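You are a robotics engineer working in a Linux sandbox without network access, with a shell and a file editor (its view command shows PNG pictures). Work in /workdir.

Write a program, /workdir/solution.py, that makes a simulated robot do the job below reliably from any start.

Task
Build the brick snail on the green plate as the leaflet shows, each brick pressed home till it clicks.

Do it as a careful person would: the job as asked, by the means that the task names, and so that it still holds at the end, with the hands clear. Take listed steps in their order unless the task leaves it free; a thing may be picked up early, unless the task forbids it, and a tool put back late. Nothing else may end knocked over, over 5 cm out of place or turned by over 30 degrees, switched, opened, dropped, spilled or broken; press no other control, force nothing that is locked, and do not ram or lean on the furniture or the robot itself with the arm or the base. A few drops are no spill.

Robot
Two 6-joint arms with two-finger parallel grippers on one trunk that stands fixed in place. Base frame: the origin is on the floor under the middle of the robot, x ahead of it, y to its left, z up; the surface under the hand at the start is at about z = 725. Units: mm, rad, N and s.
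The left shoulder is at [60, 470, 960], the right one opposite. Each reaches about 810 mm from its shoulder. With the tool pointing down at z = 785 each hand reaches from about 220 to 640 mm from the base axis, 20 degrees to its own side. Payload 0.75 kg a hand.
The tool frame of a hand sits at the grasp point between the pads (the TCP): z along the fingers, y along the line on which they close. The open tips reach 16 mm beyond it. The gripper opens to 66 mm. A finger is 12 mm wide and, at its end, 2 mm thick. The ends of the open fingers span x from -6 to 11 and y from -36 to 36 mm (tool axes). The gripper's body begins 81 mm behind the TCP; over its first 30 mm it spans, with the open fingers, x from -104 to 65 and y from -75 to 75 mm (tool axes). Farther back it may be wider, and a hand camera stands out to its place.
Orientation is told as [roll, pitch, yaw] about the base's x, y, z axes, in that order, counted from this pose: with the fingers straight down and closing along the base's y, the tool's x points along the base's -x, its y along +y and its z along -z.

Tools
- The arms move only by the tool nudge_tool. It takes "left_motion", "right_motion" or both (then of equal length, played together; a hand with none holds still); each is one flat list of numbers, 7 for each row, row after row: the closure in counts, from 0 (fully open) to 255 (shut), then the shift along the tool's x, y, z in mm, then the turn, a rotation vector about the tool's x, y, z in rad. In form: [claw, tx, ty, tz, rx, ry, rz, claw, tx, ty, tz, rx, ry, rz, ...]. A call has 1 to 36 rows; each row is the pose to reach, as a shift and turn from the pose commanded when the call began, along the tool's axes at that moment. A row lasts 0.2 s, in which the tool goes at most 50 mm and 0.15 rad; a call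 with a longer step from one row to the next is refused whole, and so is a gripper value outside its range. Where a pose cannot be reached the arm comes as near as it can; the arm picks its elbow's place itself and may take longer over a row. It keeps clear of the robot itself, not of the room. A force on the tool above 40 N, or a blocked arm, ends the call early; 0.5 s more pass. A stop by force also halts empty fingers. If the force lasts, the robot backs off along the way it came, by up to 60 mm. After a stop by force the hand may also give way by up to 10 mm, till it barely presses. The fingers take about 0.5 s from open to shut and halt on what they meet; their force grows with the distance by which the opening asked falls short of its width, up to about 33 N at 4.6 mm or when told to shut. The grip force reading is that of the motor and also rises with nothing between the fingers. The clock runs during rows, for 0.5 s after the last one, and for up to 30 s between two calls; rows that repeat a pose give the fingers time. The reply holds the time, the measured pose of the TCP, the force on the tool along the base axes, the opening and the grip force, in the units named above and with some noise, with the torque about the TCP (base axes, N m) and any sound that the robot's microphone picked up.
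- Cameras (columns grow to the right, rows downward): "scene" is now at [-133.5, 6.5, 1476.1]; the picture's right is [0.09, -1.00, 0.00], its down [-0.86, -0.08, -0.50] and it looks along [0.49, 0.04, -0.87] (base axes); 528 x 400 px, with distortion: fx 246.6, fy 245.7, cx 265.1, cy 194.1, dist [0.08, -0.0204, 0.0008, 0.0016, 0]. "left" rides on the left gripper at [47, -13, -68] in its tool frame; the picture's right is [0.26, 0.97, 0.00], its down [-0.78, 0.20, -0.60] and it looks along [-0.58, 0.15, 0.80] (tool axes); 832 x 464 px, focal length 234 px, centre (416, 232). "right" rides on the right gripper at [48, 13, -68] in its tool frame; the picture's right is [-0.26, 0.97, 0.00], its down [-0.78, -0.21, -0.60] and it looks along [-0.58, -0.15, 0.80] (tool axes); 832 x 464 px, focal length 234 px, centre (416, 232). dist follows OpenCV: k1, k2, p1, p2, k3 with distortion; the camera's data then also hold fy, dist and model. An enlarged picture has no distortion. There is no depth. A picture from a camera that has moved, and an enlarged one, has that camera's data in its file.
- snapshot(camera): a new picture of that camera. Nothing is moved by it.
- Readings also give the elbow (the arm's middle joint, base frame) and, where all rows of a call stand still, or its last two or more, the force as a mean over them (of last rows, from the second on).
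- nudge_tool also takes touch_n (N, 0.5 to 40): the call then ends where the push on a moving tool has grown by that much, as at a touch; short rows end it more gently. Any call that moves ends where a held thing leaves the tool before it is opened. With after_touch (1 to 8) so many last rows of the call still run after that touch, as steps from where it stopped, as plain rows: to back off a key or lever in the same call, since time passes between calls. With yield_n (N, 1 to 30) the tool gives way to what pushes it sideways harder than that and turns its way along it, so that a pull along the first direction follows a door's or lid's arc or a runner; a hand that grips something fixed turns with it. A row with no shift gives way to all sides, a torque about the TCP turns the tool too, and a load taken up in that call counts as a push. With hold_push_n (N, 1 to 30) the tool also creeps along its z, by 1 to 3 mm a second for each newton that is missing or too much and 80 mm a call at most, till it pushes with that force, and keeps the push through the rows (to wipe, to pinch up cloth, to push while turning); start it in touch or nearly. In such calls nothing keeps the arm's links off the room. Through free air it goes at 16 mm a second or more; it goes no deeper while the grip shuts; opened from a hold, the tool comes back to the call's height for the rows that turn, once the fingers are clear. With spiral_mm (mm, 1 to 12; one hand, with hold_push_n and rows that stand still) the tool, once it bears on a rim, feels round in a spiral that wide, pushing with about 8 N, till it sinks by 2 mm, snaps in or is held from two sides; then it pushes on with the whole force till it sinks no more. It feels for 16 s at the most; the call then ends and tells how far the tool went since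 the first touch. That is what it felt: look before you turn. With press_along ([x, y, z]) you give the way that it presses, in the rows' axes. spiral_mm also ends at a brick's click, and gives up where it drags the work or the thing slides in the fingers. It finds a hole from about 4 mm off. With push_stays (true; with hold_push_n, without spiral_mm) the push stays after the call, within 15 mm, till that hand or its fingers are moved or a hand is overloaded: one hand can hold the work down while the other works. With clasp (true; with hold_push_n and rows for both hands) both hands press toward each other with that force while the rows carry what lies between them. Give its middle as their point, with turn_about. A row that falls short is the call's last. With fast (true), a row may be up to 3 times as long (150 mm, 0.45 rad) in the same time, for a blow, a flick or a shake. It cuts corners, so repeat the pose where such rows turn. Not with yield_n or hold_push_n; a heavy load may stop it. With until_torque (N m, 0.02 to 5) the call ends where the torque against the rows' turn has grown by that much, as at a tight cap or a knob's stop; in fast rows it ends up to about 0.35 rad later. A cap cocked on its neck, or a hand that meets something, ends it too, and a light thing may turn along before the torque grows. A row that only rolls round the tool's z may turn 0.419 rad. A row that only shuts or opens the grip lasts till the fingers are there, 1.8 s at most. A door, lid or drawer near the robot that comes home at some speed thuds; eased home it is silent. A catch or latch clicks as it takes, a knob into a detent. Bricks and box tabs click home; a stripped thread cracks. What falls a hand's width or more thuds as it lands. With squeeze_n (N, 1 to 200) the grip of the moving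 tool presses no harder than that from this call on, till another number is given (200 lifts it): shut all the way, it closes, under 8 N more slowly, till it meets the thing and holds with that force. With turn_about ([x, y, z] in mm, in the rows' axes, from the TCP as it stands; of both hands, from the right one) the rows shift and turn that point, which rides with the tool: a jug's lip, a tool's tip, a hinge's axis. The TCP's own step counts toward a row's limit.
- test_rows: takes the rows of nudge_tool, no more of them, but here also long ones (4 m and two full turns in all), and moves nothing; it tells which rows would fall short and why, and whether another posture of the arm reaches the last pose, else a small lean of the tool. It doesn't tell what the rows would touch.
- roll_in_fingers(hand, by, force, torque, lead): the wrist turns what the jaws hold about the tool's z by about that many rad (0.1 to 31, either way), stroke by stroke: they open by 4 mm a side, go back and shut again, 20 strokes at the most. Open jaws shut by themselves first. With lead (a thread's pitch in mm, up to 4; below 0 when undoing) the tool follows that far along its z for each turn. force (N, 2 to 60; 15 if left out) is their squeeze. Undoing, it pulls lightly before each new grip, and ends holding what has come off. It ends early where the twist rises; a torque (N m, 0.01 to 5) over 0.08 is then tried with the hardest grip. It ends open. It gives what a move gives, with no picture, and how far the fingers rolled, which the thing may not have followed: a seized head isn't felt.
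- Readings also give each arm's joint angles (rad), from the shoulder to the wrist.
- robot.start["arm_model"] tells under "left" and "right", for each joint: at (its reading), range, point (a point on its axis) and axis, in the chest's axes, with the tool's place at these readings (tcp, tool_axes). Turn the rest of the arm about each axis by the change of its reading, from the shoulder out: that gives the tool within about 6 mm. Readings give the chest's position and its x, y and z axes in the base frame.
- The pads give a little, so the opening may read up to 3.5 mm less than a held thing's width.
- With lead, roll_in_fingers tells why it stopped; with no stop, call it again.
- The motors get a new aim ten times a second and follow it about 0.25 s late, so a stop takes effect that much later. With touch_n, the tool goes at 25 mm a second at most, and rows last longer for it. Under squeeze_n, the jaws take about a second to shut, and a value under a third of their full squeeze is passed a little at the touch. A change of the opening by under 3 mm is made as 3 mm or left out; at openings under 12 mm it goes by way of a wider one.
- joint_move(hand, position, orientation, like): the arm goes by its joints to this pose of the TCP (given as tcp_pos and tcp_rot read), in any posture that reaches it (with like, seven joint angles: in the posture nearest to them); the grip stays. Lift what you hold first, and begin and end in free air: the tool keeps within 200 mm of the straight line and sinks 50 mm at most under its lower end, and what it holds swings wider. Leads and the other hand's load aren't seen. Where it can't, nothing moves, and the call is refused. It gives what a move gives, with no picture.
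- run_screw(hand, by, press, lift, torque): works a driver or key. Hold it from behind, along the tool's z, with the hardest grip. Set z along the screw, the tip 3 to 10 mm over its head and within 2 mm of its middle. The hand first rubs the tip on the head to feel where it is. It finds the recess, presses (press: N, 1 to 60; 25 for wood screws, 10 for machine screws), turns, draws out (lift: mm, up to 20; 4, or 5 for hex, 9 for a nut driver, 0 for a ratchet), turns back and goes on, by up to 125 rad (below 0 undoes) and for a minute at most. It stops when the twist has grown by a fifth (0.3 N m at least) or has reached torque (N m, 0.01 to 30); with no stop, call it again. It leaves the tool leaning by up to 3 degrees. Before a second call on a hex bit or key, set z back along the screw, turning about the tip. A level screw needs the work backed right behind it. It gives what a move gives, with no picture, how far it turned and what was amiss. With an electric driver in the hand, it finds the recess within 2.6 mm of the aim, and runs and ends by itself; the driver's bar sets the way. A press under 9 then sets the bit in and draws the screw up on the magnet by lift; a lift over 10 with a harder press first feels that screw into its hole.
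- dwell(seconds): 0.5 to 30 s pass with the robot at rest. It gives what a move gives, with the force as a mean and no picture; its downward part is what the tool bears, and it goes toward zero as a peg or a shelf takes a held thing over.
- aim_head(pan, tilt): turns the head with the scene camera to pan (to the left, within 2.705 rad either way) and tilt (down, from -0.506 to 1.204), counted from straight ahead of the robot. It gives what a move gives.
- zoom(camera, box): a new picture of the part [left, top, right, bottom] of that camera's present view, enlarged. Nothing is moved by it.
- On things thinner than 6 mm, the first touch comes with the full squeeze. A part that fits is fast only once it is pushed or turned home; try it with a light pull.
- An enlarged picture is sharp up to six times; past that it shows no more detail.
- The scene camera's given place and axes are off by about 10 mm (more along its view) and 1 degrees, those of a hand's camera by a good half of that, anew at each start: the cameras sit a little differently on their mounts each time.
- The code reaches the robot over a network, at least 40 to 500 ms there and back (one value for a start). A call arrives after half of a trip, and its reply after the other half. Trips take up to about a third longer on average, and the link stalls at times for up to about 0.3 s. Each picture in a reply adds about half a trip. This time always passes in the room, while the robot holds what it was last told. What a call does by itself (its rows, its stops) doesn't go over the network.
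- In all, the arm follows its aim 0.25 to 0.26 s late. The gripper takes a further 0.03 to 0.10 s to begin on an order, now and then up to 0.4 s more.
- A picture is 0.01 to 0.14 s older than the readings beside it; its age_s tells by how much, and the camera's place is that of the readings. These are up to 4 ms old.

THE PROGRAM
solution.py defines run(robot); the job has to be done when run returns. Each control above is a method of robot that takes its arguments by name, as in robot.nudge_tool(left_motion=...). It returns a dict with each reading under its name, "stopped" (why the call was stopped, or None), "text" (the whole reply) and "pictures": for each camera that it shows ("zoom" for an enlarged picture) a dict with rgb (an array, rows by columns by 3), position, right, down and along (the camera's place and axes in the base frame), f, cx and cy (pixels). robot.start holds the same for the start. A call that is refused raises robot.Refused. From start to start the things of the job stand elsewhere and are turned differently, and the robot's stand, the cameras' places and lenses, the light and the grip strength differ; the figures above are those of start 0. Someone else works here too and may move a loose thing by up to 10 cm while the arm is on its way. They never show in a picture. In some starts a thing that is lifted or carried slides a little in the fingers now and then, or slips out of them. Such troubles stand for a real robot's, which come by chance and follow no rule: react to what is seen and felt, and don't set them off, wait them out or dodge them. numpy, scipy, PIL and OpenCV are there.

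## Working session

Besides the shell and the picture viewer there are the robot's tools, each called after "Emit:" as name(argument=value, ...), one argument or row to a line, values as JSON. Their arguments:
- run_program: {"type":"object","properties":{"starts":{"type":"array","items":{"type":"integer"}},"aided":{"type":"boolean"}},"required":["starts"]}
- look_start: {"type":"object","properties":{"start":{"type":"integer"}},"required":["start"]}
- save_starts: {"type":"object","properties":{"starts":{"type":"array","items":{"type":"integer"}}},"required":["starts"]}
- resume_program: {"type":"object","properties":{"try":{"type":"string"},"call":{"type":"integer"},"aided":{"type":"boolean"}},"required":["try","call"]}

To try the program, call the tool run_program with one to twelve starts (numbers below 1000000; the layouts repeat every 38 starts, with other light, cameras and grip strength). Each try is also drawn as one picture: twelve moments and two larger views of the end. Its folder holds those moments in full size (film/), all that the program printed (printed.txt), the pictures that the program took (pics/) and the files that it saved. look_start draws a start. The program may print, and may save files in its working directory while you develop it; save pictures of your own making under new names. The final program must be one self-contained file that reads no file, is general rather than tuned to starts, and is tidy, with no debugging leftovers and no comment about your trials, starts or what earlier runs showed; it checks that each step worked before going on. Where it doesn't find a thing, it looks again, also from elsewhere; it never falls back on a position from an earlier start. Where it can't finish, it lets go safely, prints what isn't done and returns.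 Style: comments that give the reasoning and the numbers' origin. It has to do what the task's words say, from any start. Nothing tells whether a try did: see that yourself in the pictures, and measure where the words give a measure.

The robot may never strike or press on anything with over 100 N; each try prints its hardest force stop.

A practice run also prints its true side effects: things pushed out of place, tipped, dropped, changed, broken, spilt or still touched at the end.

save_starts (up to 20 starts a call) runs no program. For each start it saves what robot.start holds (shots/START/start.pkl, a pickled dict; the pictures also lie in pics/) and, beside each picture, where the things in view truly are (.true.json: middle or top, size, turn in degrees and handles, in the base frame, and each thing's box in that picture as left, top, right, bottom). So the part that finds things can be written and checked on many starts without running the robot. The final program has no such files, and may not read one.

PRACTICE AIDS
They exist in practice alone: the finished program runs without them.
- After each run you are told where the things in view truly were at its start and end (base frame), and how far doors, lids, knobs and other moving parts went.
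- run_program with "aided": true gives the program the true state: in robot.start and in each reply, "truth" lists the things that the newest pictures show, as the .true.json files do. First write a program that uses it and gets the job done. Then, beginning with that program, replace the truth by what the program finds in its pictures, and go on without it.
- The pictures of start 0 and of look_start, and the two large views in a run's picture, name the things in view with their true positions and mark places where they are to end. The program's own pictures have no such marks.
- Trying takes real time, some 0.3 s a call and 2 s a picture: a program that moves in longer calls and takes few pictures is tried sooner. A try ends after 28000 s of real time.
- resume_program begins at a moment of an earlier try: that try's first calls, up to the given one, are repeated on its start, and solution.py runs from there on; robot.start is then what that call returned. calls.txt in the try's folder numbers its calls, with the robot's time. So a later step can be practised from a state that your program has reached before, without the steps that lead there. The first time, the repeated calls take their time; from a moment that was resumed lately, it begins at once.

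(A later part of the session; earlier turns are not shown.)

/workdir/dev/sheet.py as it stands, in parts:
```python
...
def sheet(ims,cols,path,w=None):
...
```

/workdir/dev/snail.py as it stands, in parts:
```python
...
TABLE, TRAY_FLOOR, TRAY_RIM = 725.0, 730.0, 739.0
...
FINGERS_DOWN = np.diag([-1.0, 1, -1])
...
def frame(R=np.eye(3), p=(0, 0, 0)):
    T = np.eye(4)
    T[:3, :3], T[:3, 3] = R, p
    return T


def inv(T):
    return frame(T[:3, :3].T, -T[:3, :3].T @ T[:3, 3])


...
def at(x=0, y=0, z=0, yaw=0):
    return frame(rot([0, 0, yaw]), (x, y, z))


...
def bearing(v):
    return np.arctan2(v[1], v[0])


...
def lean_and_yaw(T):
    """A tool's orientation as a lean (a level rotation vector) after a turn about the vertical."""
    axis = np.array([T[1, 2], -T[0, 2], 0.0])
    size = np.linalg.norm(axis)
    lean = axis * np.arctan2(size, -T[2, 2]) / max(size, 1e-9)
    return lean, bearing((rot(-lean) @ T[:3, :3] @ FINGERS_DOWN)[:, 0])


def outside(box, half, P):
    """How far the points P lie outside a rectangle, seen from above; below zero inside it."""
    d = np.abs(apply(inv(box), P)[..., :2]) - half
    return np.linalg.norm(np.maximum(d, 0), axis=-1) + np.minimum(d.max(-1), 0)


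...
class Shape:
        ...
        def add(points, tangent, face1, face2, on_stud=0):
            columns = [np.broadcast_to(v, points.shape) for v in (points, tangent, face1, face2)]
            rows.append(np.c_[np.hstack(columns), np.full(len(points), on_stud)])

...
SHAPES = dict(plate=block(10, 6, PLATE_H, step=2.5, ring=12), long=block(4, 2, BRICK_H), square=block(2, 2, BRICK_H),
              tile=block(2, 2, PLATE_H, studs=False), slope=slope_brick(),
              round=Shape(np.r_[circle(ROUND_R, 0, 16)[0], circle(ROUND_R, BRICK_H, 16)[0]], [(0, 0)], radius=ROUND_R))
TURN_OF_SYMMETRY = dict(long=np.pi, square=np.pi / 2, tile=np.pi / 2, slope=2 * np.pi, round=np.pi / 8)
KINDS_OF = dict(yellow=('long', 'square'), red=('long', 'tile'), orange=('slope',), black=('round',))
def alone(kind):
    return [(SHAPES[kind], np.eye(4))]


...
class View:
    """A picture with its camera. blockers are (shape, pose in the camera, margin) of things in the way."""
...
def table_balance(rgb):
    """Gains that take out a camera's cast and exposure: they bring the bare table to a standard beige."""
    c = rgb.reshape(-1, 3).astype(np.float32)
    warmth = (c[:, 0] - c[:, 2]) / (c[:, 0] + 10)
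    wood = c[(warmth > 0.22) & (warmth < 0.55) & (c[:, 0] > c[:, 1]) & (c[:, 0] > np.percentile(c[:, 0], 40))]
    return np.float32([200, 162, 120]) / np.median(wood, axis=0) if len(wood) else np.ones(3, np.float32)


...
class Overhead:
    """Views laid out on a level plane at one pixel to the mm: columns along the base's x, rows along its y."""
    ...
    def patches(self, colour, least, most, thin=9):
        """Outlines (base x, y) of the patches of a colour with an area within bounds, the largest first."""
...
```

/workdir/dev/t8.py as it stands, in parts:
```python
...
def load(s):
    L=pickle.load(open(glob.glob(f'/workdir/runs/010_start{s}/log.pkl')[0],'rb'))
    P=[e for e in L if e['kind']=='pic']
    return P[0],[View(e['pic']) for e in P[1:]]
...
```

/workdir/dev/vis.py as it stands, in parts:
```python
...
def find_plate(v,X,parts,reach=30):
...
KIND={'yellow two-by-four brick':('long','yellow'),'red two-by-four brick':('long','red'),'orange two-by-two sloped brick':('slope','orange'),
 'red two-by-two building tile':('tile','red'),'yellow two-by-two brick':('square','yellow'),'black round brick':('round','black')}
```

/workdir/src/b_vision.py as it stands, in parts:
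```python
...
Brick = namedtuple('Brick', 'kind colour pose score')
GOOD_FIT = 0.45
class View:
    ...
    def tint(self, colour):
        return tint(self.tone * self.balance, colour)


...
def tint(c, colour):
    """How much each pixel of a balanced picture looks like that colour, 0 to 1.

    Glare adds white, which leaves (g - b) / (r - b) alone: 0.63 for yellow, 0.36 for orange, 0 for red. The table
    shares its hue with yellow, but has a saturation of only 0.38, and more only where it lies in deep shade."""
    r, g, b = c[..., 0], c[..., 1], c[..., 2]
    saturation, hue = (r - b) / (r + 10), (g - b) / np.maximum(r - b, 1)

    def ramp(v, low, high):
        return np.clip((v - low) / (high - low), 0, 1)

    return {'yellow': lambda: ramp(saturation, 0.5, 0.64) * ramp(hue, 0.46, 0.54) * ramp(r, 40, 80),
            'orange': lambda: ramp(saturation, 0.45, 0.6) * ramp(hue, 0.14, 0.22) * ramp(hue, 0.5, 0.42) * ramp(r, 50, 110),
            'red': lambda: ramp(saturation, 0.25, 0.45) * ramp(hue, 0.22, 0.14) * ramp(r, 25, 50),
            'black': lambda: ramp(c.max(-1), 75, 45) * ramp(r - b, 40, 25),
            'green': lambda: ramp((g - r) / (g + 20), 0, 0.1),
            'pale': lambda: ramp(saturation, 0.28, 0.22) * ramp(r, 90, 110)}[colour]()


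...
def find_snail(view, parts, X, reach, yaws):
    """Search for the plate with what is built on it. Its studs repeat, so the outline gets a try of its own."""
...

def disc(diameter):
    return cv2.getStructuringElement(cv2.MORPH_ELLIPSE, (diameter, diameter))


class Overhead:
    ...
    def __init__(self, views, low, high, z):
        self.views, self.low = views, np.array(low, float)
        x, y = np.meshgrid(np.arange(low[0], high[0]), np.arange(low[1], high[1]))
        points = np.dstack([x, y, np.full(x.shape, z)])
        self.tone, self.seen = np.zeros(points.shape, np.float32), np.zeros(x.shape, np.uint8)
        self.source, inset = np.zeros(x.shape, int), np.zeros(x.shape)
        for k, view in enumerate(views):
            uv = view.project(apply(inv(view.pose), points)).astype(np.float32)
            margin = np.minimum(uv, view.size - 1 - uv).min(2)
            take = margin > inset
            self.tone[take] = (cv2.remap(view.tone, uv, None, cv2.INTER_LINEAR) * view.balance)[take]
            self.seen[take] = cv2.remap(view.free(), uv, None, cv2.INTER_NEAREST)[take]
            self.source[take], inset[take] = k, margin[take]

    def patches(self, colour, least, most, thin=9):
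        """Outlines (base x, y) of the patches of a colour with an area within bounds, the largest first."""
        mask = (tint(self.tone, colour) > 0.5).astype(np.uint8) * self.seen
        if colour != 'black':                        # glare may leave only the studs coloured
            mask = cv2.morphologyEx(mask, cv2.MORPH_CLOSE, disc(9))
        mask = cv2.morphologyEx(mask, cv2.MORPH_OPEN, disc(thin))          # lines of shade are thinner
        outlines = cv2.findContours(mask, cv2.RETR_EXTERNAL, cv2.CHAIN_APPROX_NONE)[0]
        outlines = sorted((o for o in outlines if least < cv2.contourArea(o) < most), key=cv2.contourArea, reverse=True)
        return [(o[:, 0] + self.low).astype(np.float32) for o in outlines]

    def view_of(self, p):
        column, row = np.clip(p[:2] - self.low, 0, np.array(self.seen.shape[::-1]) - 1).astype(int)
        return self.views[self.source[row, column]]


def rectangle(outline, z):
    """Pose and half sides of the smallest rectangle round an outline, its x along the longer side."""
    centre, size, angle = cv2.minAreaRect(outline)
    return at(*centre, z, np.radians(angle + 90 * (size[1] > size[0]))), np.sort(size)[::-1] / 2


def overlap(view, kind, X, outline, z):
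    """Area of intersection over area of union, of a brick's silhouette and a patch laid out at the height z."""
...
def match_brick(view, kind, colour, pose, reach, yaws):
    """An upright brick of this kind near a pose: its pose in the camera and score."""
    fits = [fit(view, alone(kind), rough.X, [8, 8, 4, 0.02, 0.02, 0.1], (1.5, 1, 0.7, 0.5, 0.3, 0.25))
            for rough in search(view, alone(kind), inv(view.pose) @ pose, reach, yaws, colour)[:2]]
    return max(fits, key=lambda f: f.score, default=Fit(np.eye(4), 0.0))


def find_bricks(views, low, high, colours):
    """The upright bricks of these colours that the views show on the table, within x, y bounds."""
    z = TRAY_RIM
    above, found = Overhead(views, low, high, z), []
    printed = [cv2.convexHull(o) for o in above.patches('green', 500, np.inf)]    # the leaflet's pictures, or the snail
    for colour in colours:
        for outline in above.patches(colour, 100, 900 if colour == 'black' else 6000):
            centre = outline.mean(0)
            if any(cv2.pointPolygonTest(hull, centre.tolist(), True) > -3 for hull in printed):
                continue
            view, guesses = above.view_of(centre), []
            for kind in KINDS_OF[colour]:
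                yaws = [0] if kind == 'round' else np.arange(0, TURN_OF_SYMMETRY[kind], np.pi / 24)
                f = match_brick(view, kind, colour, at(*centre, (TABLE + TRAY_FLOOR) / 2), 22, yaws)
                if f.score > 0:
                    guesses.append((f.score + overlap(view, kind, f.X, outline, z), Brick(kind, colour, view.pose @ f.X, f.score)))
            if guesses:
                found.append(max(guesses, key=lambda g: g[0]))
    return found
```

```bash
cd /workdir/dev; for f in base.py core.py exp1.py exp2.py t10.py sheet.py mk.sh ../solution.py; do echo "=== $f"; cat $f; done; grep -n "KIND" vis.py | head
```

```text
=== base.py
import numpy as np, pickle, time, json, os
from scipy.spatial.transform import Rotation as Rot
R0=np.diag([-1.,1,-1])
def T_(R=np.eye(3),p=(0,0,0)):
    T=np.eye(4); T[:3,:3]=R; T[:3,3]=p; return T
def inv(T):
    return T_(T[:3,:3].T,-T[:3,:3].T@T[:3,3])
def rv(w): return Rot.from_rotvec(w).as_matrix()
def rvec(R): return Rot.from_matrix(R).as_rotvec()
def Rz(a): return rv([0,0,a])
def down(p,yaw,pitch=0): return T_(Rz(yaw)@R0@rv([0,pitch,0]),p)
def pose(r,h):
    return T_(Rot.from_euler('xyz',r[h+'_tcp_rot']).as_matrix()@R0, r[h+'_tcp_pos'])
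J=[0,1,3,4,5,6]
class Kin:
    def __init__(s,start,h):
        m=start['arm_model'][h]
        C=T_(np.array(start['chest axes']).T,start['chest position'])
        s.at=np.array(m['at'])[J]; s.rng=np.array(m['range'])[J]
        s.pt=np.array(m['point'])[J]@C[:3,:3].T+C[:3,3]; s.ax=np.array(m['axis'])[J]@C[:3,:3].T
        s.ax/=np.linalg.norm(s.ax,axis=1)[:,None]
        U,_,V=np.linalg.svd(np.array(m['tool_axes']).T)
        s.M=C@T_(U@V,m['tcp'])
    def fk(s,q,jac=False):
        T=np.eye(4); A=[];P=[]
        for a,p,d in zip(s.ax,s.pt,q-s.at):
            A.append(T[:3,:3]@a);P.append(T[:3,:3]@p+T[:3,3])
            R=rv(a*d); T=T@T_(R,p-R@p)
        T=T@s.M
        if not jac: return T
        A=np.array(A);P=np.array(P)
        return T,np.vstack([np.cross(A,T[:3,3]-P).T,A.T])
    def ik(s,T,q):
        q=q.copy()
        for i in range(40):
            F,Jc=s.fk(q,True)
            e=np.r_[T[:3,3]-F[:3,3],200*rvec(T[:3,:3]@F[:3,:3].T)]
            if np.linalg.norm(e)<0.01: break
            Jc[3:]*=200
            d=np.linalg.solve(Jc.T@Jc+1*np.eye(6),Jc.T@e); d*=min(1,0.4/np.abs(d).max()); q+=d
        return q
class Bot:
    def __init__(s,robot):
        s.robot=robot; s.r=robot.start; s.claw={'left':0,'right':0}; s.log=[]
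        s.kin={h:Kin(robot.start,h) for h in s.claw}
        s.cmd={h:pose(s.r,h) for h in s.claw}
        s.truth={}
        s.note(s.r)
    def note(s,r):
        if 'truth' in r: s.truth=r['truth']
    def pose(s,h): return pose(s.r,h)
    def q(s,h): return np.array(s.r[h+'_joint angles'])[J]
    def rows(s,h,Ts,step=35,ang=0.13):
        C=s.cmd[h]; out=[]; prev=C
        for T in Ts:
            d=T[:3,3]-prev[:3,3]; w=rvec(prev[:3,:3].T@T[:3,:3])
            n=int(max(1,np.ceil(np.linalg.norm(d)/step),np.ceil(np.linalg.norm(w)/ang)))
            for i in range(1,n+1):
                X=inv(C)@T_(prev[:3,:3]@rv(w*i/n),prev[:3,3]+d*i/n)
                out.append([s.claw[h],*X[:3,3],*rvec(X[:3,:3])])
            prev=T
        return out
    def move(s,paths,step=35,ang=0.13,**kw):
        R={h:s.rows(h,Ts,step,ang) for h,Ts in paths.items()}
        n=max(len(v) for v in R.values())
        a={h+'_motion':[float(x) for row in (v+[v[-1]]*(n-len(v))) for x in row] for h,v in R.items()}
        s.r=s.robot.nudge_tool(**a,**kw); s.note(s.r)
        for h,Ts in paths.items(): s.cmd[h]=Ts[-1].copy()
        s.log.append(dict(kind='move',kw=kw,cmd={h:c.copy() for h,c in s.cmd.items()},r={k:v for k,v in s.r.items() if k!='pictures'}))
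        if s.r['stopped']: print('STOP',s.r['stopped'])
        return s.r
    def pic(s,cam,box=None,tag=''):
        r=s.robot.snapshot(camera=cam) if box is None else s.robot.zoom(camera=cam,box=[float(b) for b in box])
        s.note(r)
        p=list(r['pictures'].values())[0]
        s.log.append(dict(kind='pic',cam=cam,box=box,tag=tag,pic=p,truth=r.get('truth'),r={k:v for k,v in s.r.items() if k not in('pictures','truth')},keys=list(r)))
        return p
    def save(s): pickle.dump(s.log,open('log.pkl','wb'))
=== core.py
import numpy as np, cv2, pickle, time
from scipy.optimize import least_squares
from base import *
from vis import *
np.set_printoptions(suppress=True,linewidth=200,precision=3)
TABLE=725.0
EDGE=np.array([[-2,-7,-7,-6,-1,-1],[3,36,-2,0,6,4]])*1e-3
DEAD=np.array([0.8,1,1.5,2,2,3])*1e-3
def wrap(a): return (a+np.pi)%(2*np.pi)-np.pi
def split(R):
    z=-R[:,2]; ax=np.array([-z[1],z[0],0.0]); n=np.linalg.norm(ax)
    lean=ax/n*np.arctan2(n,z[2]) if n>1e-9 else ax
    Y=rv(-lean)@R@R0
    return lean,np.arctan2(Y[1,0],Y[0,0])
def up(T,h): return T_(p=(0,0,h))@T
def fmt(T): return np.round(untwist(T)*[1,1,1,57.3,57.3,57.3],1)

class Arm:
    def __init__(s,rig,name):
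        s.rig,s.name=rig,name; st=rig.robot.start
        s.kin=Kin(st,name); s.shoulder=s.kin.pt[1]
        s.offset=np.zeros(6); s.lag=np.zeros(6); s.claw=0; s.sights=[]
        s.q=s.kin.at.copy(); s.update(st); s.cmd=s.q.copy(); s.edge=EDGE.copy()
        s.stated=inv(s.read)@View(st['pictures'][name]).T; s.mount=s.stated
    def update(s,r):
        s.read=pose(r,s.name); s.q=s.kin.ik(s.read,np.array(r[s.name+'_joint angles'])[J])
        s.width=r[s.name+'_gripper_width']; s.force=np.array(r[s.name+'_wrist_force'])
    @property
    def pose(s): return s.kin.fk(s.q+s.offset)
    def azimuth(s,T): return np.arctan2(*(T[:2,3]-s.shoulder[:2])[::-1])
    def line(s,A,B,step,turn):
        (la,ya),(lb,yb)=split(A[:3,:3]),split(B[:3,:3])
        ya=s.azimuth(A)+wrap(ya-s.azimuth(A)); yb=s.azimuth(B)+wrap(yb-s.azimuth(B))
        d=B[:3,3]-A[:3,3]
        n=int(max(1,np.ceil(np.linalg.norm(d)/step),np.ceil((abs(yb-ya)+np.linalg.norm(lb-la))/turn)))
        return [T_(rv(la+(lb-la)*t)@Rz(ya+(yb-ya)*t)@R0,A[:3,3]+d*t) for t in np.arange(1,n+1)/n]
    def send(s,rows,**kw):
        r=s.rig.call('nudge_tool',**{s.name+'_motion':[float(v) for row in rows for v in row]},**kw)
        return r
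    def play(s,cmds,hold=0,**kw):
        C=inv(s.kin.fk(s.cmd)); rows=[]; last=np.eye(4)
        for c in cmds:
            X=C@s.kin.fk(c); d=untwist(inv(last)@X)
            n=int(np.ceil(max(np.linalg.norm(d[:3])/48,np.linalg.norm(d[3:])/0.145,1e-6)))
            rows+=[[s.claw,*untwist(last@twist(d*i/n))] for i in range(1,n+1)]; last=X
        q0,c0=s.q.copy(),s.cmd.copy()
        r=s.send(rows+rows[-1:]*hold,**kw)
        s.cmd=np.array(cmds[-1])
        if r['stopped']: s.cmd=s.q-s.edge.mean(0)
        s.rig.log.append(dict(kind='go',arm=s.name,q0=q0,c0=c0,cmd=s.cmd.copy(),q=s.q.copy(),n=len(rows),F=s.force,M=r[s.name+'_ft_torque']))
        return r
    def go(s,*goals,step=35,turn=0.12,hold=0,slow=False,**kw):
        path=[]; A=s.pose
        for G in goals: path+=s.line(A,G,step,turn); A=G
        while path:
            part,path=path[:28],path[28:]
            q,cmd=s.q.copy(),s.cmd.copy(); cmds=[]; way=np.zeros(6); q0=s.q.copy()
            for T in part:
                qn=s.kin.ik(T,q+s.offset)-s.offset
                moves=np.abs(qn-q)>DEAD
                way=np.where(moves,np.sign(qn-q),way)
                cmd=np.where(moves,qn-np.where(qn>q,s.edge[0],s.edge[1]),cmd); q=np.where(moves,qn,q)
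                cmds.append(cmd)
            r=s.play(cmds,hold if not path else 0,**kw)
            if r['stopped']: return r
            if slow:
                for j in np.flatnonzero(way):
                    k=int(way[j]<0); s.edge[k,j]+=0.35*(s.q[j]-s.cmd[j]-s.edge[k,j])
        return r
    def settle(s,G,tol=0.6,ztol=1.5,rtol=0.012,tries=5,point=(0,0,16),**kw):
        for i in range(tries):
            P=s.pose; e=apply(P,np.array(point))-apply(G,np.array(point)); w=rvec(P[:3,:3]@G[:3,:3].T)
            if i: print('     settle',i,np.round(e,1),np.round(np.degrees(w),1))
            if np.hypot(*e[:2])<tol and abs(e[2])<ztol and np.abs(w).max()<rtol: return True
            s.go(G,slow=True,**kw)
        return False
    def grip(s,width,n=1,**kw):
        s.claw=int(np.clip(round(255*(1-width/65.8)),0,255))
        return s.send([[s.claw,0,0,0,0,0,0]]*n,**kw)
    def look(s,centre=None,radius=None,tag=''):
        box=None
        if centre is not None:
            c=apply(inv(s.pose@s.mount),np.array(centre,float)); u=c[:2]/c[2]*233.9+[416,232]
            h=min(232,radius*233.9/c[2]); w=h*832/464
            u=np.clip(u,[w,h],[832-w,464-h]); box=[float(v) for v in (u[0]-w,u[1]-h,u[0]+w,u[1]+h)]
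        v=s.rig.picture(s.name,box,tag)
        s.q=s.kin.ik(v.T@inv(s.stated),s.q)
        block_fingers(v,s.mount,s.width); v.T=s.pose@s.mount
        return v
    def learn(s,X,B,sigma):
        s.sights.append((s.q.copy(),s.mount@X,B,np.array(sigma)))
        def res(x):
            return np.concatenate([untwist(inv(B)@s.kin.fk(q+x)@Y)/sg for q,Y,B,sg in s.sights]+[x/[.015,.015,.025,.04,.04,.06]])
        s.offset=least_squares(res,s.offset,x_scale=0.02).x

class Rig:
    def __init__(s,robot):
        s.robot=robot; s.log=[]; s.arms={}; s.n=0; s.truth=robot.start.get('truth')
        s.arms={h:Arm(s,h) for h in ('left','right')}
    def call(s,name,**kw):
        r=getattr(s.robot,name)(**kw); s.n+=1
        if 'left_tcp_pos' in r:
            for a in s.arms.values(): a.update(r)
            s.r=r
        if r.get('truth'): s.truth=r['truth']
        if r['stopped']: print('  STOP',r['stopped'])
        extra=[l for l in r['text'].split('\n') if not l.startswith(('left_','right_','chest','head pan','clock','left joints','right joints')) and 'times; it has' not in l]
        if extra and name!='test_rows' and name!='snapshot': print('  TEXT',s.n,extra)
        return r
    def picture(s,cam,box,tag=''):
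        r=s.call('snapshot',camera=cam) if box is None else s.call('zoom',camera=cam,box=box)
        return View(list(r['pictures'].values())[0])
    def save(s): pickle.dump(s.log,open('log.pkl','wb'))
def save_img(name,img): cv2.imwrite(name,img[...,::-1])
=== exp1.py
from core import *
I=np.eye(4)
def truthT(t): return T_(Rz(np.radians(t['yaw'])),[*t['centre'][:2],t['foot_top_z'][0]])
def setup(robot):
    rig=Rig(robot); L,R=rig.arms['left'],rig.arms['right']
    L.go(down([300,480,1000],0)); R.go(down([300,-480,1000],0))
    rig.call('aim_head',pan=0,tilt=0.95); rig.picture('scene',None); rig.TR=rig.truth
    rig.W=truthT([t for t in rig.TR if 'plate' in t['name']][0])
    rig.parts=[(SHAPES['plate'],I)]
    return rig
def calibrate(rig,a):
    W=rig.W; P=W[:3,3]+[0,0,120]; d=P[:2]-a.shoulder[:2]; n=np.linalg.norm(d); P[:2]=a.shoulder[:2]+d*min(1,540/n)
    a.go(down(P,np.arctan2(d[1],d[0])))
    v=a.look(); a.mount,sc=find_mount(v,a.stated,a.width); v=a.look()
    f=find_plate(v,inv(v.T)@W,rig.parts); a.learn(f.X,W,[8,8,1,.005,.005,.02])
    print('calib',a.name,round(sc,2),round(f.score,2),fmt(inv(a.stated)@a.mount),a.offset)
def grip_T(tipz,flip=0,x=0,pitch=0):
    return T_(Rz(flip),(x,0,tipz))@T_(R0@rv([0,pitch,0]))@T_(p=(0,0,-16))
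def pick(rig,a,B,kind,col,G,**kw):
    parts=[(SHAPES[kind],I)]
    a.claw=0
    a.go(up(B@G,110),up(B@G,45))
    v=a.look(apply(B,np.array([0,0,15.])),55)
    c=search(v,parts,inv(v.T)@B,20,np.radians(np.arange(-6,7,3)) if kind!='round' else [0],hue_masks(v.rgb)[col],blur=1.2,keep=1)
    f=fit(v,parts,c[0][1],[8,8,4,.02,.02,.1],(1.5,1,.7,.5,.3,.2,.2))
    print('pick look',round(f.score,2),fmt(inv(B)@v.T@f.X)); B=v.T@f.X
    a.go(up(B@G,12),step=20); a.settle(B@G,tol=1.5,ztol=1.0,rtol=0.02)
    H=inv(a.pose)@B
    r=a.grip(0,**kw); print('grip',a.width,r[a.name+'_finger_force'],fmt(inv(B@G)@a.pose),a.force)
    a.go(up(a.pose,50),step=20)
    v=a.look([*apply(a.pose@inv(G),np.array([0,0,12.]))],50)
    c=search(v,parts,inv(a.mount)@inv(G),6,[0],hue_masks(v.rgb)[col],blur=1,keep=1)
    f=fit(v,parts,c[0][1],[4,2,3,.03,.1,.03],(1.5,1,.7,.5,.3,.2,.2)); H=a.mount@f.X
    print('in hand',round(f.score,2),fmt(G@H),a.width); save_img(f'hand{rig.n}.png',draw(v,parts,f.X))
    return H
def look_place(rig,a,H,kind,A,first=False):
    v=a.look(); parts=[(SHAPES[kind],I)]
    f=fit(v,parts,inv(a.mount)@H,[2,2,2,.03,.05,.03],(1,.7,.5,.3,.3)); H2=a.mount@f.X
    v.blockers.append((SHAPES[kind],f.X,2.5))
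    X=inv(v.T)@rig.W
    if first:
        c=search(v,rig.parts,X,12,np.radians([-2,0,2]),None,blur=1,keep=1); X=c[0][1]
    g=fit(v,rig.parts,X,[5,5,5,.03,.03,.03],(2,1.5,1,.7,.5,.3,.3)); W=v.T@g.X
    rel=inv(g.X@A)@f.X
    print('  look',rig.n,round(f.score,2),round(g.score,2),g.count,'slip',fmt(inv(H)@H2),'plate',fmt(inv(rig.W)@W),'REL',fmt(rel)); rig.W=W
    img=draw(v,rig.parts,g.X); v.blockers.pop(); save_img(f'place{rig.n}.png',draw(v,parts,f.X,img,(255,0,255)))
    return H2,rel
def approach(rig,a,H,kind,A,off=(0,0,0,0,0,0),gap=7):
    G=lambda h: rig.W@A@T_(p=(0,0,h))@twist(np.array(off,float))@inv(H)
    a.go(up(a.pose,30),G(70),G(30))
    H,rel=look_place(rig,a,H,kind,A,True)
    a.go(G(gap+8),step=15); a.settle(G(gap))
    H,rel=look_place(rig,a,H,kind,A)
    return H
def report(rig,a,r):
    print('  after',round(r['clock'],1),'F',a.force,r[a.name+'_ft_torque'],'w',a.width)
=== exp2.py
from exp1 import *
def creep(rig,a,H,kind,A,off,hs=(16,13,10.5,8.5,7,6)):
    G=lambda h: rig.W@A@T_(p=(0,0,h))@twist(np.array(off,float))@inv(H)
    for h in hs:
        a.go(G(h),step=4,slow=True)
        print('    h',h,fmt(inv(rig.W@A)@a.pose@H),a.force)
def lower(rig,a,H,A,n,d=1.5):
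    for i in range(n):
        dq=a.kin.ik(up(a.kin.fk(a.q),-d),a.q)-a.q
        r=a.play([a.cmd+dq])
        print('    low',i,fmt(inv(rig.W@A)@a.pose@H),a.force,(a.q-a.cmd)*1e3)
def push(rig,a,H,A,n,d=3.0,k=(60,60)):
    for i in range(n):
        _,Jc=a.kin.fk(a.q+a.offset,True); tau=-Jc[2]*1e-3*d
        dq=np.zeros(6); dq[1:3]=tau[1:3]/k
        r=a.play([a.cmd+dq/2,a.cmd+dq])
        print('    push',i,fmt(inv(rig.W@A)@a.pose@H),a.force,r[a.name+'_ft_torque'],(a.q-a.cmd)*1e3)
        if r['stopped'] or 'lick' in r['text']: print(r['text']); break
=== t10.py
import sys,glob,pickle,time
from snail import *
from vis import KIND
np.set_printoptions(suppress=True,linewidth=220,precision=1)
for s in (0,2,3,4,5,6,8,9,10,12,14,16):
    L=pickle.load(open(f'/workdir/runs/010_start{s}/log.pkl','rb')); P=[e for e in L if e['kind']=='pic']
    views=[View(e['pic']) for e in P[1:]]; bal=table_balance(np.vstack([v.rgb for v in views]))
    for v in views: v.balance=bal
    t=time.time(); F=find_bricks(views,(170,-620),(720,620),list(KINDS_OF)); t=time.time()-t
    TR=[x for x in P[0]['truth'] if x['name'] in KIND]; pl=[x for x in P[0]['truth'] if 'plate' in x['name']][0]
    above=Overhead(views,(170,-620),(720,620),TABLE+PLATE_H)
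    g=[rectangle(o,TABLE) for o in above.patches('green',8000,30000)]
    off=g[0][0][:2,3]-pl['centre'][:2]
    out=[];used=set()
    for x in TR:
        d=[np.linalg.norm(b.pose[:2,3]-off-x['centre'][:2]) for _,b in F]; i=int(np.argmin(d)); sc,b=F[i]; used.add(i)
        ok=(b.kind,b.colour)==KIND[x['name']] and d[i]<25
        per=np.degrees(TURN_OF_SYMMETRY[b.kind]); dy=(np.degrees(bearing(b.pose[:,0]))-x['yaw']+per/2)%per-per/2
        out.append('%s%s %.2f/%.2f d%d y%d'%('' if ok else 'WRONG ',KIND[x['name']][0][:2],b.score,sc-b.score,d[i],0 if b.kind=='round' else dy))
    print(s,'%.1fs'%t,'off',off,[h for _,h in g],'trays',[rectangle(o,0)[1] for o in Overhead(views,(170,-620),(720,620),TRAY_RIM).patches('pale',20000,70000,15)]); print('   ',' | '.join(out))
    print('    extra',[(b.kind,b.colour,b.pose[:2,3].round().tolist(),round(b.score,2),round(sc-b.score,2)) for i,(sc,b) in enumerate(F) if i not in used])
=== sheet.py
import numpy as np, cv2
def sheet(ims,cols,path,w=None):
    h0=max(i.shape[0] for i in ims); w0=max(i.shape[1] for i in ims)
    rows=(len(ims)+cols-1)//cols
    o=np.zeros((rows*h0,cols*w0,3),np.uint8)
    for k,i in enumerate(ims):
        if i.ndim==2: i=np.dstack([i]*3)
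        o[(k//cols)*h0:(k//cols)*h0+i.shape[0],(k%cols)*w0:(k%cols)*w0+i.shape[1]]=i
    if w: o=cv2.resize(o,(w,int(o.shape[0]*w/o.shape[1])),interpolation=cv2.INTER_AREA)
    cv2.imwrite(path,o[...,::-1])
=== mk.sh
cd /workdir/src; python3 - <<'PY'
import glob
open('/workdir/dev/snail.py','w').write('\n\n'.join(open(f).read() for f in sorted(glob.glob('[a-z]_*.py'))))
PY
=== ../solution.py
import sys; sys.path.insert(0,'/workdir/dev')
from base import *
def run(robot):
    b=Bot(robot)
    b.move({'left':[down([300,480,1000],0)],'right':[down([300,-480,1000],0)]})
    b.r=robot.aim_head(pan=0,tilt=0.95)
    p=b.pic('scene',tag='scene')
    def px(X):
        d=np.array(X)-p['position']; z=d@p['along']; return np.array([p['cx']+p['f']*(d@p['right'])/z,p['cy']+p['f']*(d@p['down'])/z])
    for y in (320,0,-320):
        c=px([410,y,730]); w=p['f']*0.33
        b.pic('scene',[c[0]-w,c[1]-w*0.757,c[0]+w,c[1]+w*0.757],tag='scenezoom')
    b.save()
    C=inv(b.cmd['right'])
    for yaw in (0,1.57,3.0):
        for z in (745,765):
            out=''
            for x in range(290,170,-20):
                T=down([x,-150,z],yaw); X=C@down([330,-200,900],yaw*0.6); X2=C@down([x,-150,900],yaw); X3=C@T
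                r=robot.test_rows(right_motion=[float(v) for Y in (X,X2,X3) for v in (0,*Y[:3,3],*rvec(Y[:3,:3]))])
                out+=' %d:%s'%(x,'X' if 'short' in r['text'] else 'ok')
                if 'short' in r['text']: out+=r['text'][:200]; break
            print(yaw,z,out)
    print(' '*2100)
322:KIND={'yellow two-by-four brick':('long','yellow'),'red two-by-four brick':('long','red'),'orange two-by-two sloped brick':('slope','orange'),
```

View /workdir/start0/pics/000_scene.png

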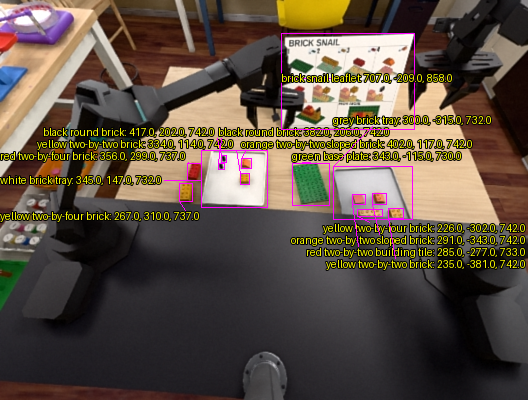

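```bash
cd /workdir/dev; sh mk.sh; cat > t11.py <<'E'
import sys,glob,pickle,time
from snail import *
from sheet import sheet
ims=[]
for s in map(int,sys.argv[1:]):
    L=pickle.load(open(f'/workdir/runs/010_start{s}/log.pkl','rb')); P=[e for e in L if e['kind']=='pic']
    views=[View(e['pic']) for e in P[1:]]; bal=table_balance(np.vstack([v.rgb for v in views]))
    for v in views: v.balance=bal
    a=Overhead(views,(170,-620),(720,620),TRAY_RIM)
    im=np.clip(a.tone,0,255).astype(np.uint8).copy()
    for c,col in dict(yellow=(0,0,255),red=(0,255,255),orange=(255,0,255),black=(255,255,255),green=(255,255,0)).items():
        for o in a.patches(c,100,1e9):
            cv2.polylines(im,[(o-a.low).astype(np.int32)],True,col,1)
    ims.append(np.ascontiguousarray(im.transpose(1,0,2)[::-1,::-1]))
sheet(ims,1,'/workdir/pics/over.png')
E
python3 t11.py 0 6 3
```

```text
(no output)
```

View /workdir/pics/over.png

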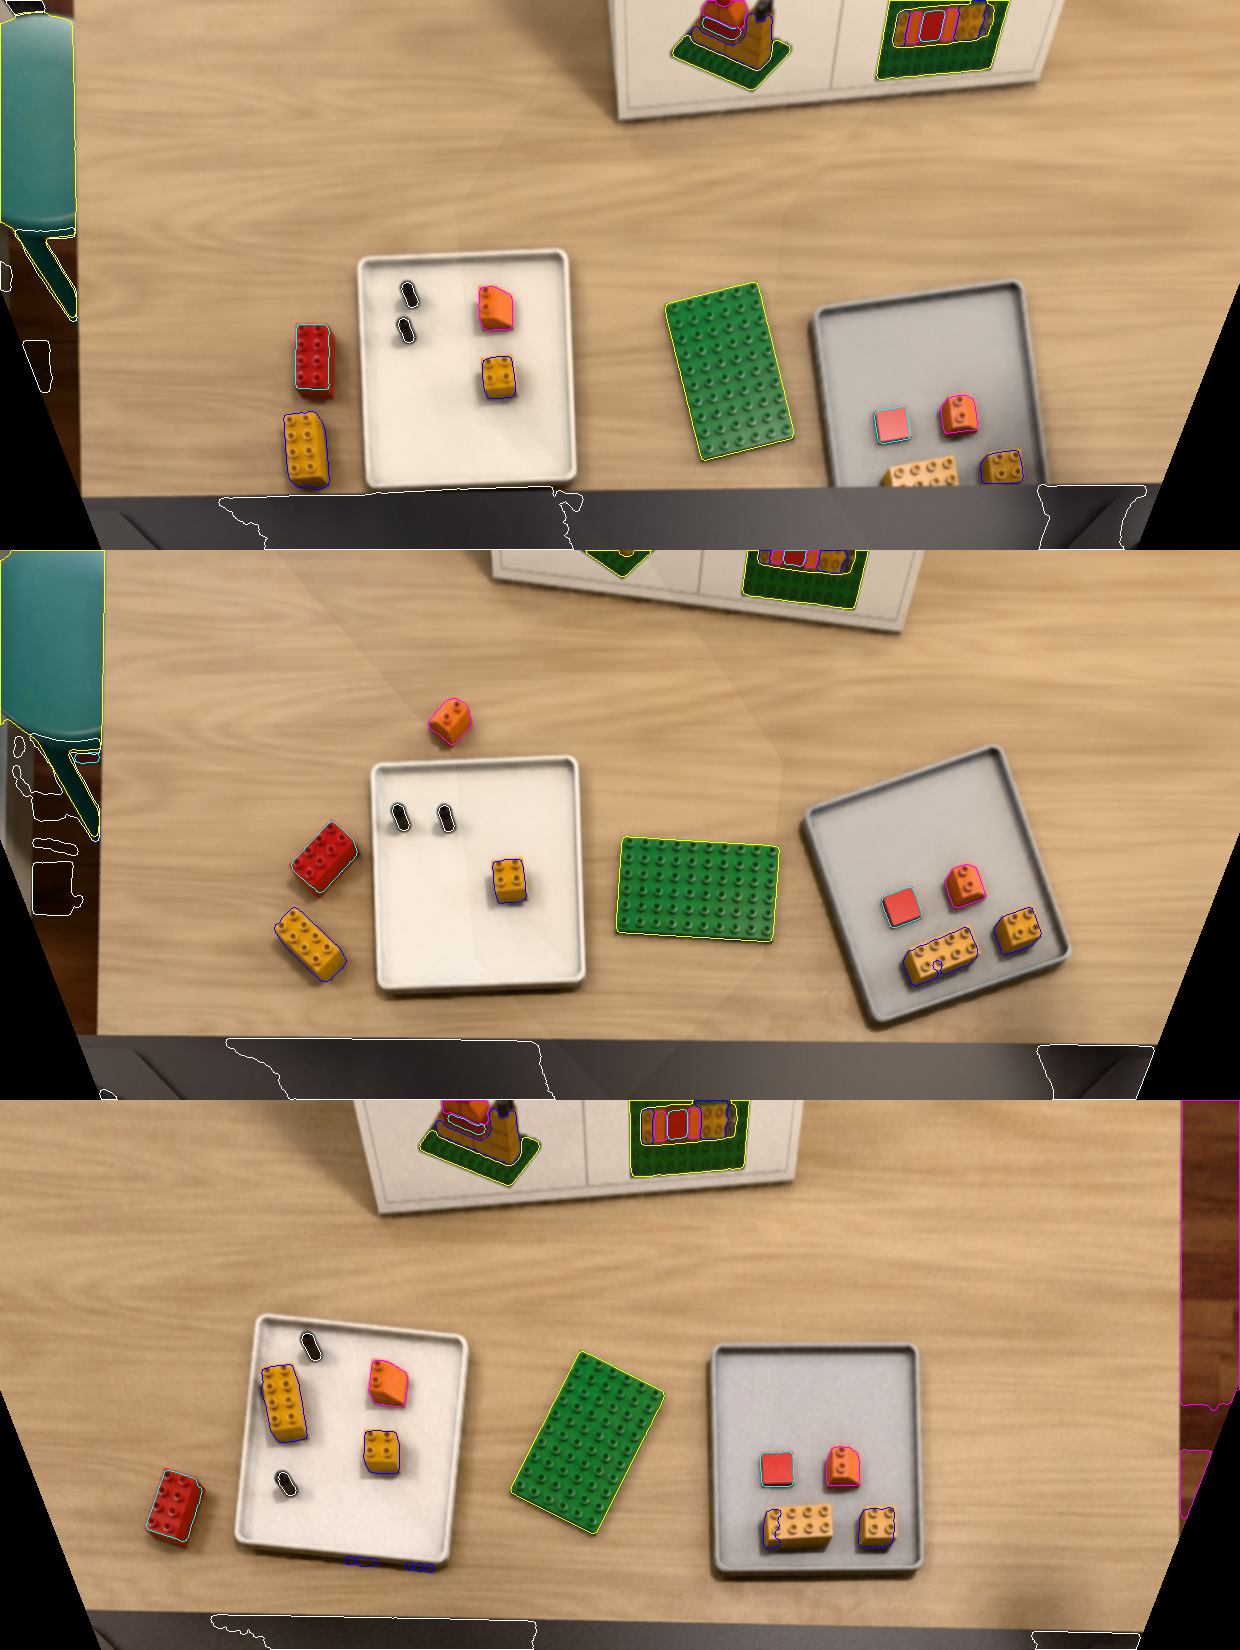

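```bash
cd /workdir/src; python3 - <<'E'
s=open('b_vision.py').read()
a=s.index("    def patches(self, colour"); b=s.index("    def view_of")
s=s[:a]+'''    def mask(self, colour):
        tone = self.tone
        if colour in KINDS_OF:
            # Glare can bleach a brick to the table's beige. An island of colour in a grey tray is a brick all the
            # same, so there most of the white is taken out.
            warm = (tone[..., 0] - tone[..., 2] > 0.3 * (tone[..., 0] + 10)).astype(np.uint8)
            _, label, stats, _ = cv2.connectedComponentsWithStats(cv2.morphologyEx(warm, cv2.MORPH_OPEN, disc(7)))
            island = (stats[label, cv2.CC_STAT_AREA] < LARGEST_PATCH) & (colour != 'black')
            tone = tone - 0.6 * (island * tone.min(2))[..., None]
        return (tint(tone, colour) > 0.5).astype(np.uint8) * self.seen

    def patches(self, colour, least, most):
        """Outlines (base x, y) of the patches of a colour with an area within bounds, the largest first."""
        mask = self.mask(colour)
        if colour != 'black':                        # glare may leave only the studs coloured
            mask = cv2.morphologyEx(mask, cv2.MORPH_CLOSE, disc(9))
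        mask = cv2.morphologyEx(mask, cv2.MORPH_OPEN, disc(9))             # lines of shade are thinner
        outlines = cv2.findContours(mask, cv2.RETR_EXTERNAL, cv2.CHAIN_APPROX_NONE)[0]
        outlines = sorted((o for o in outlines if least < cv2.contourArea(o) < most), key=cv2.contourArea, reverse=True)
        return [(o[:, 0] + self.low).astype(np.float32) for o in outlines]

    def room(self, colour):
        """For each point, how far (mm) a surface of this colour stays bare around it."""
        bare = cv2.morphologyEx(self.mask(colour), cv2.MORPH_CLOSE, disc(3))
        return cv2.distanceTransform(bare, cv2.DIST_L2, 5)

'''+s[b:]
s=s.replace('''def disc(diameter):''','''LARGEST_PATCH = 6000                          # mm^2: twice what a 2 x 4 brick covers in a slanting view


def disc(diameter):''')
s=s.replace("""            'pale': lambda:""","""            'wood': lambda: ramp(saturation, 0.26, 0.32) * ramp(saturation, 0.56, 0.5) * ramp(hue, 0.25, 0.35) * ramp(r, 60, 90),
            'pale': lambda:""")
a=s.index("def find_bricks")
s=s[:a]+'''def find_plate(above, parts, last):
    """The plate among the green patches, or None. Of its two ends, the head is that nearer to the last pose's."""
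    found = []
    for outline in above.patches('green', 2000, 30000):
        box = rectangle(outline, TABLE)
        if last is not None and box[:3, 0] @ last[:3, 0] < 0:
            box = box @ at(yaw=np.pi)
        view = above.view_of(box[:3, 3])
        f = find_snail(view, parts, inv(view.pose) @ box, 20 if len(parts) == 1 else 45, np.radians([-4, 0, 4]))
        found.append((f.score, view.pose @ f.X))
    score, pose = max(found, key=lambda f: f[0], default=(0, None))
    return pose if score > GOOD_FIT else None


def find_bricks(above, colours, plate):
    """The upright bricks of these colours that lie loose in the views."""
    printed = [cv2.convexHull(o) for o in above.patches('green', 500, np.inf)       # the leaflet's pictures
               if outside(plate, SHAPES['plate'].half, [*o.mean(0), TABLE]) > 30]
    found = []
    for colour in colours:
        for outline in above.patches(colour, 100, 900 if colour == 'black' else LARGEST_PATCH):
            centre = outline.mean(0)
            if any(cv2.pointPolygonTest(hull, centre.tolist(), True) > -3 for hull in printed):
                continue
            view, guesses = above.view_of(centre), []
            for kind in KINDS_OF[colour]:
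                yaws = [0] if kind == 'round' else np.arange(0, TURN_OF_SYMMETRY[kind], np.pi / 24)
                f = match_brick(view, kind, colour, at(*centre, (TABLE + TRAY_FLOOR) / 2), 22, yaws)
                if f.score > 0:
                    cover = overlap(view, kind, f.X, outline, above.z)
                    guesses.append(Brick(kind, colour, view.pose @ f.X, (f.score + cover) / 2))
            found += sorted(guesses, key=lambda b: b.score)[-1:]
    return found
'''
s=s.replace("self.views, self.low = views, np.array(low, float)","self.views, self.low, self.z = views, np.array(low, float), z")
s=s.replace('''    """Pose and half sides of the smallest rectangle round an outline, its x along the longer side."""''','''    """The pose of the smallest rectangle round an outline, its x along the longer side."""''')
s=s.replace("(size[1] > size[0]))), np.sort(size)[::-1] / 2","(size[1] > size[0])))")
open('b_vision.py','w').write(s)
E
cd ../dev; sh mk.sh; cat > t10.py <<'E'
import sys,glob,pickle,time
from snail import *
from vis import KIND
from sheet import sheet
np.set_printoptions(suppress=True,linewidth=220,precision=1)
ims=[]
for s in (0,2,3,4,5,6,8,9,10,12,14,16):
    L=pickle.load(open(f'/workdir/runs/010_start{s}/log.pkl','rb')); P=[e for e in L if e['kind']=='pic']
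    views=[View(e['pic']) for e in P[1:]]; bal=table_balance(np.vstack([v.rgb for v in views]))
    for v in views: v.balance=bal
    t=time.time(); above=Overhead(views,(170,-620),(720,620),TRAY_RIM); W=find_plate(above,alone('plate'),None)
    F=find_bricks(above,list(KINDS_OF),W); t=time.time()-t
    TR=[x for x in P[0]['truth'] if x['name'] in KIND]; pl=[x for x in P[0]['truth'] if 'plate' in x['name']][0]
    off=W[:2,3]-pl['centre'][:2]
    out=[];used=set()
    for x in TR:
        d=[np.linalg.norm(b.pose[:2,3]-off-x['centre'][:2]) for b in F]; i=int(np.argmin(d)); b=F[i]; used.add(i)
        ok=(b.kind,b.colour)==KIND[x['name']] and d[i]<25
        per=np.degrees(TURN_OF_SYMMETRY[b.kind]); dy=(np.degrees(bearing(b.pose[:,0]))-x['yaw']+per/2)%per-per/2
        out.append('%s%s %.2f d%d y%d'%('' if ok else 'WRONG ',KIND[x['name']][0][:2],b.score,d[i],0 if b.kind=='round' else dy))
    print(s,'%.1fs'%t,'off',off,W[2,3].round(),lean_and_yaw(W@frame(FINGERS_DOWN))[0]*57.3); print('   ',' | '.join(out))
    print('    extra',[(b.kind,b.pose[:2,3].round().tolist(),round(b.score,2)) for i,b in enumerate(F) if i not in used and b.score>0.35])
    im=np.dstack([above.room('wood')*4,above.room('pale')*4,above.tone[...,1]]).clip(0,255).astype(np.uint8)
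    ims.append(np.ascontiguousarray(im.transpose(1,0,2)[::-2,::-2]))
sheet(ims,3,'/workdir/pics/over.png',1500)
E
python3 t10.py
```

```text
0 5.0s off [5.6 5. ] 732.0 [-1.9 -0.3  0. ]
    WRONG lo 0.25 d11 y1 | lo 0.79 d2 y0 | lo 0.70 d3 y0 | sl 0.77 d10 y0 | sl 0.79 d4 y0 | ti 0.88 d8 y1 | sq 0.80 d3 y0 | sq 0.69 d10 y0 | ro 0.73 d3 y0 | ro 0.74 d4 y0
    extra [('square', [242.0, -315.0], 0.35), ('slope', [710.0, -107.0], 0.42), ('round', [723.0, 610.0], 0.36)]
2 5.4s off [-14.7  -1.4] 724.0 [-0.  0.  0.]
    lo 0.77 d3 y0 | lo 0.73 d4 y0 | lo 0.74 d3 y0 | sl 0.78 d4 y0 | sl 0.76 d4 y0 | ti 0.88 d2 y0 | sq 0.81 d1 y0 | sq 0.76 d5 y0 | ro 0.71 d5 y0 | ro 0.77 d1 y0
    extra []
3 5.2s off [-24.   17.7] 728.0 [1.7 0.6 0. ]
    lo 0.76 d1 y0 | lo 0.77 d12 y-1 | lo 0.79 d12 y-1 | sl 0.77 d2 y0 | sl 0.80 d9 y-1 | ti 0.88 d1 y-1 | sq 0.81 d10 y0 | sq 0.78 d1 y0 | ro 0.79 d12 y0 | ro 0.74 d13 y0
    extra [('slope', [356.0, -584.0], 0.45), ('slope', [715.0, 156.0], 0.38)]
4 5.1s off [ 11.5 -17.4] 725.0 [ 0.4 -0.1  0. ]
    lo 0.75 d2 y0 | lo 0.82 d5 y0 | lo 0.69 d2 y0 | sl 0.79 d2 y0 | sl 0.82 d4 y0 | ti 0.89 d1 y0 | sq 0.81 d4 y0 | sq 0.76 d2 y0 | ro 0.61 d0 y0 | ro 0.78 d2 y0
    extra [('round', [177.0, 510.0], 0.53)]
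5 4.3s off [ 13.3 -14. ] 727.0 [-0.6 -0.8  0. ]
    lo 0.69 d3 y0 | lo 0.78 d4 y0 | lo 0.78 d3 y0 | sl 0.75 d6 y0 | sl 0.77 d2 y0 | ti 0.87 d5 y0 | sq 0.80 d3 y1 | sq 0.71 d5 y0 | ro 0.72 d3 y0 | ro 0.71 d4 y0
    extra []
6 3.9s off [ 5.6 -7.1] 722.0 [-0.5  0.8  0. ]
    lo 0.76 d1 y0 | lo 0.75 d3 y-1 | lo 0.77 d3 y0 | sl 0.78 d2 y0 | sl 0.80 d5 y-1 | ti 0.93 d1 y0 | sq 0.81 d2 y0 | sq 0.79 d2 y0 | ro 0.76 d3 y0 | ro 0.76 d2 y0
    extra []
8 4.0s off [13.6  3. ] 704.0 [0. 1. 0.]
    lo 0.70 d6 y1 | lo 0.75 d15 y0 | lo 0.60 d17 y0 | sl 0.72 d11 y0 | sl 0.66 d22 y0 | ti 0.82 d10 y1 | sq 0.74 d13 y0 | sq 0.72 d9 y0 | ro 0.56 d17 y0 | WRONG ro 0.39 d59 y-132
    extra [('round', [174.0, -512.0], 0.5)]
9 4.0s off [13.6 21.9] 723.0 [ 1.  -0.4  0. ]
    lo 0.74 d1 y0 | lo 0.80 d2 y0 | lo 0.79 d2 y0 | sl 0.76 d1 y0 | sl 0.77 d2 y0 | ti 0.91 d1 y0 | sq 0.80 d1 y0 | sq 0.77 d1 y-1 | ro 0.71 d3 y0 | ro 0.79 d2 y0
    extra []
10 4.9s off [8.1 7.7] 726.0 [0.8 0.6 0. ]
    WRONG lo 0.37 d13 y-1 | lo 0.81 d5 y0 | lo 0.64 d2 y0 | sl 0.82 d0 y0 | sl 0.80 d5 y0 | ti 0.94 d1 y0 | sq 0.83 d4 y0 | sq 0.77 d0 y0 | ro 0.74 d6 y0 | ro 0.72 d4 y0
    extra [('square', [289.0, -201.0], 0.5), ('slope', [389.0, -597.0], 0.43)]
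12 5.9s off [-14.5 -27.8] 731.0 [-0.7  0.5  0. ]
    lo 0.74 d9 y0 | lo 0.78 d0 y0 | lo 0.71 d1 y0 | sl 0.75 d12 y0 | sl 0.83 d5 y-1 | ti 0.91 d10 y0 | sq 0.82 d4 y0 | sq 0.75 d12 y0 | ro 0.53 d1 y0 | ro 0.60 d0 y0
    extra [('slope', [702.0, -62.0], 0.43), ('slope', [426.0, 232.0], 0.46), ('round', [707.0, 605.0], 0.5), ('round', [725.0, 535.0], 0.37)]
14 3.6s off [-2.2 -6.8] 715.0 [-0.9  0.2  0. ]
    lo 0.74 d2 y0 | lo 0.79 d6 y0 | lo 0.74 d7 y0 | sl 0.75 d1 y0 | sl 0.77 d17 y0 | ti 0.89 d0 y1 | sq 0.77 d6 y1 | sq 0.73 d2 y1 | ro 0.52 d15 y0 | ro 0.70 d15 y0
    extra [('tile', [442.0, -614.0], 0.51), ('slope', [403.0, -615.0], 0.38)]
16 5.4s off [-10.4   9.6] 709.0 [0.7 1.6 0. ]
    lo 0.73 d1 y1 | lo 0.75 d9 y0 | lo 0.70 d16 y0 | sl 0.73 d5 y0 | sl 0.75 d9 y0 | ti 0.86 d5 y0 | sq 0.77 d8 y1 | sq 0.72 d3 y0 | ro 0.69 d15 y0 | ro 0.72 d11 y0
    extra [('long', [409.0, -547.0], 0.45), ('slope', [691.0, 114.0], 0.4)]
```

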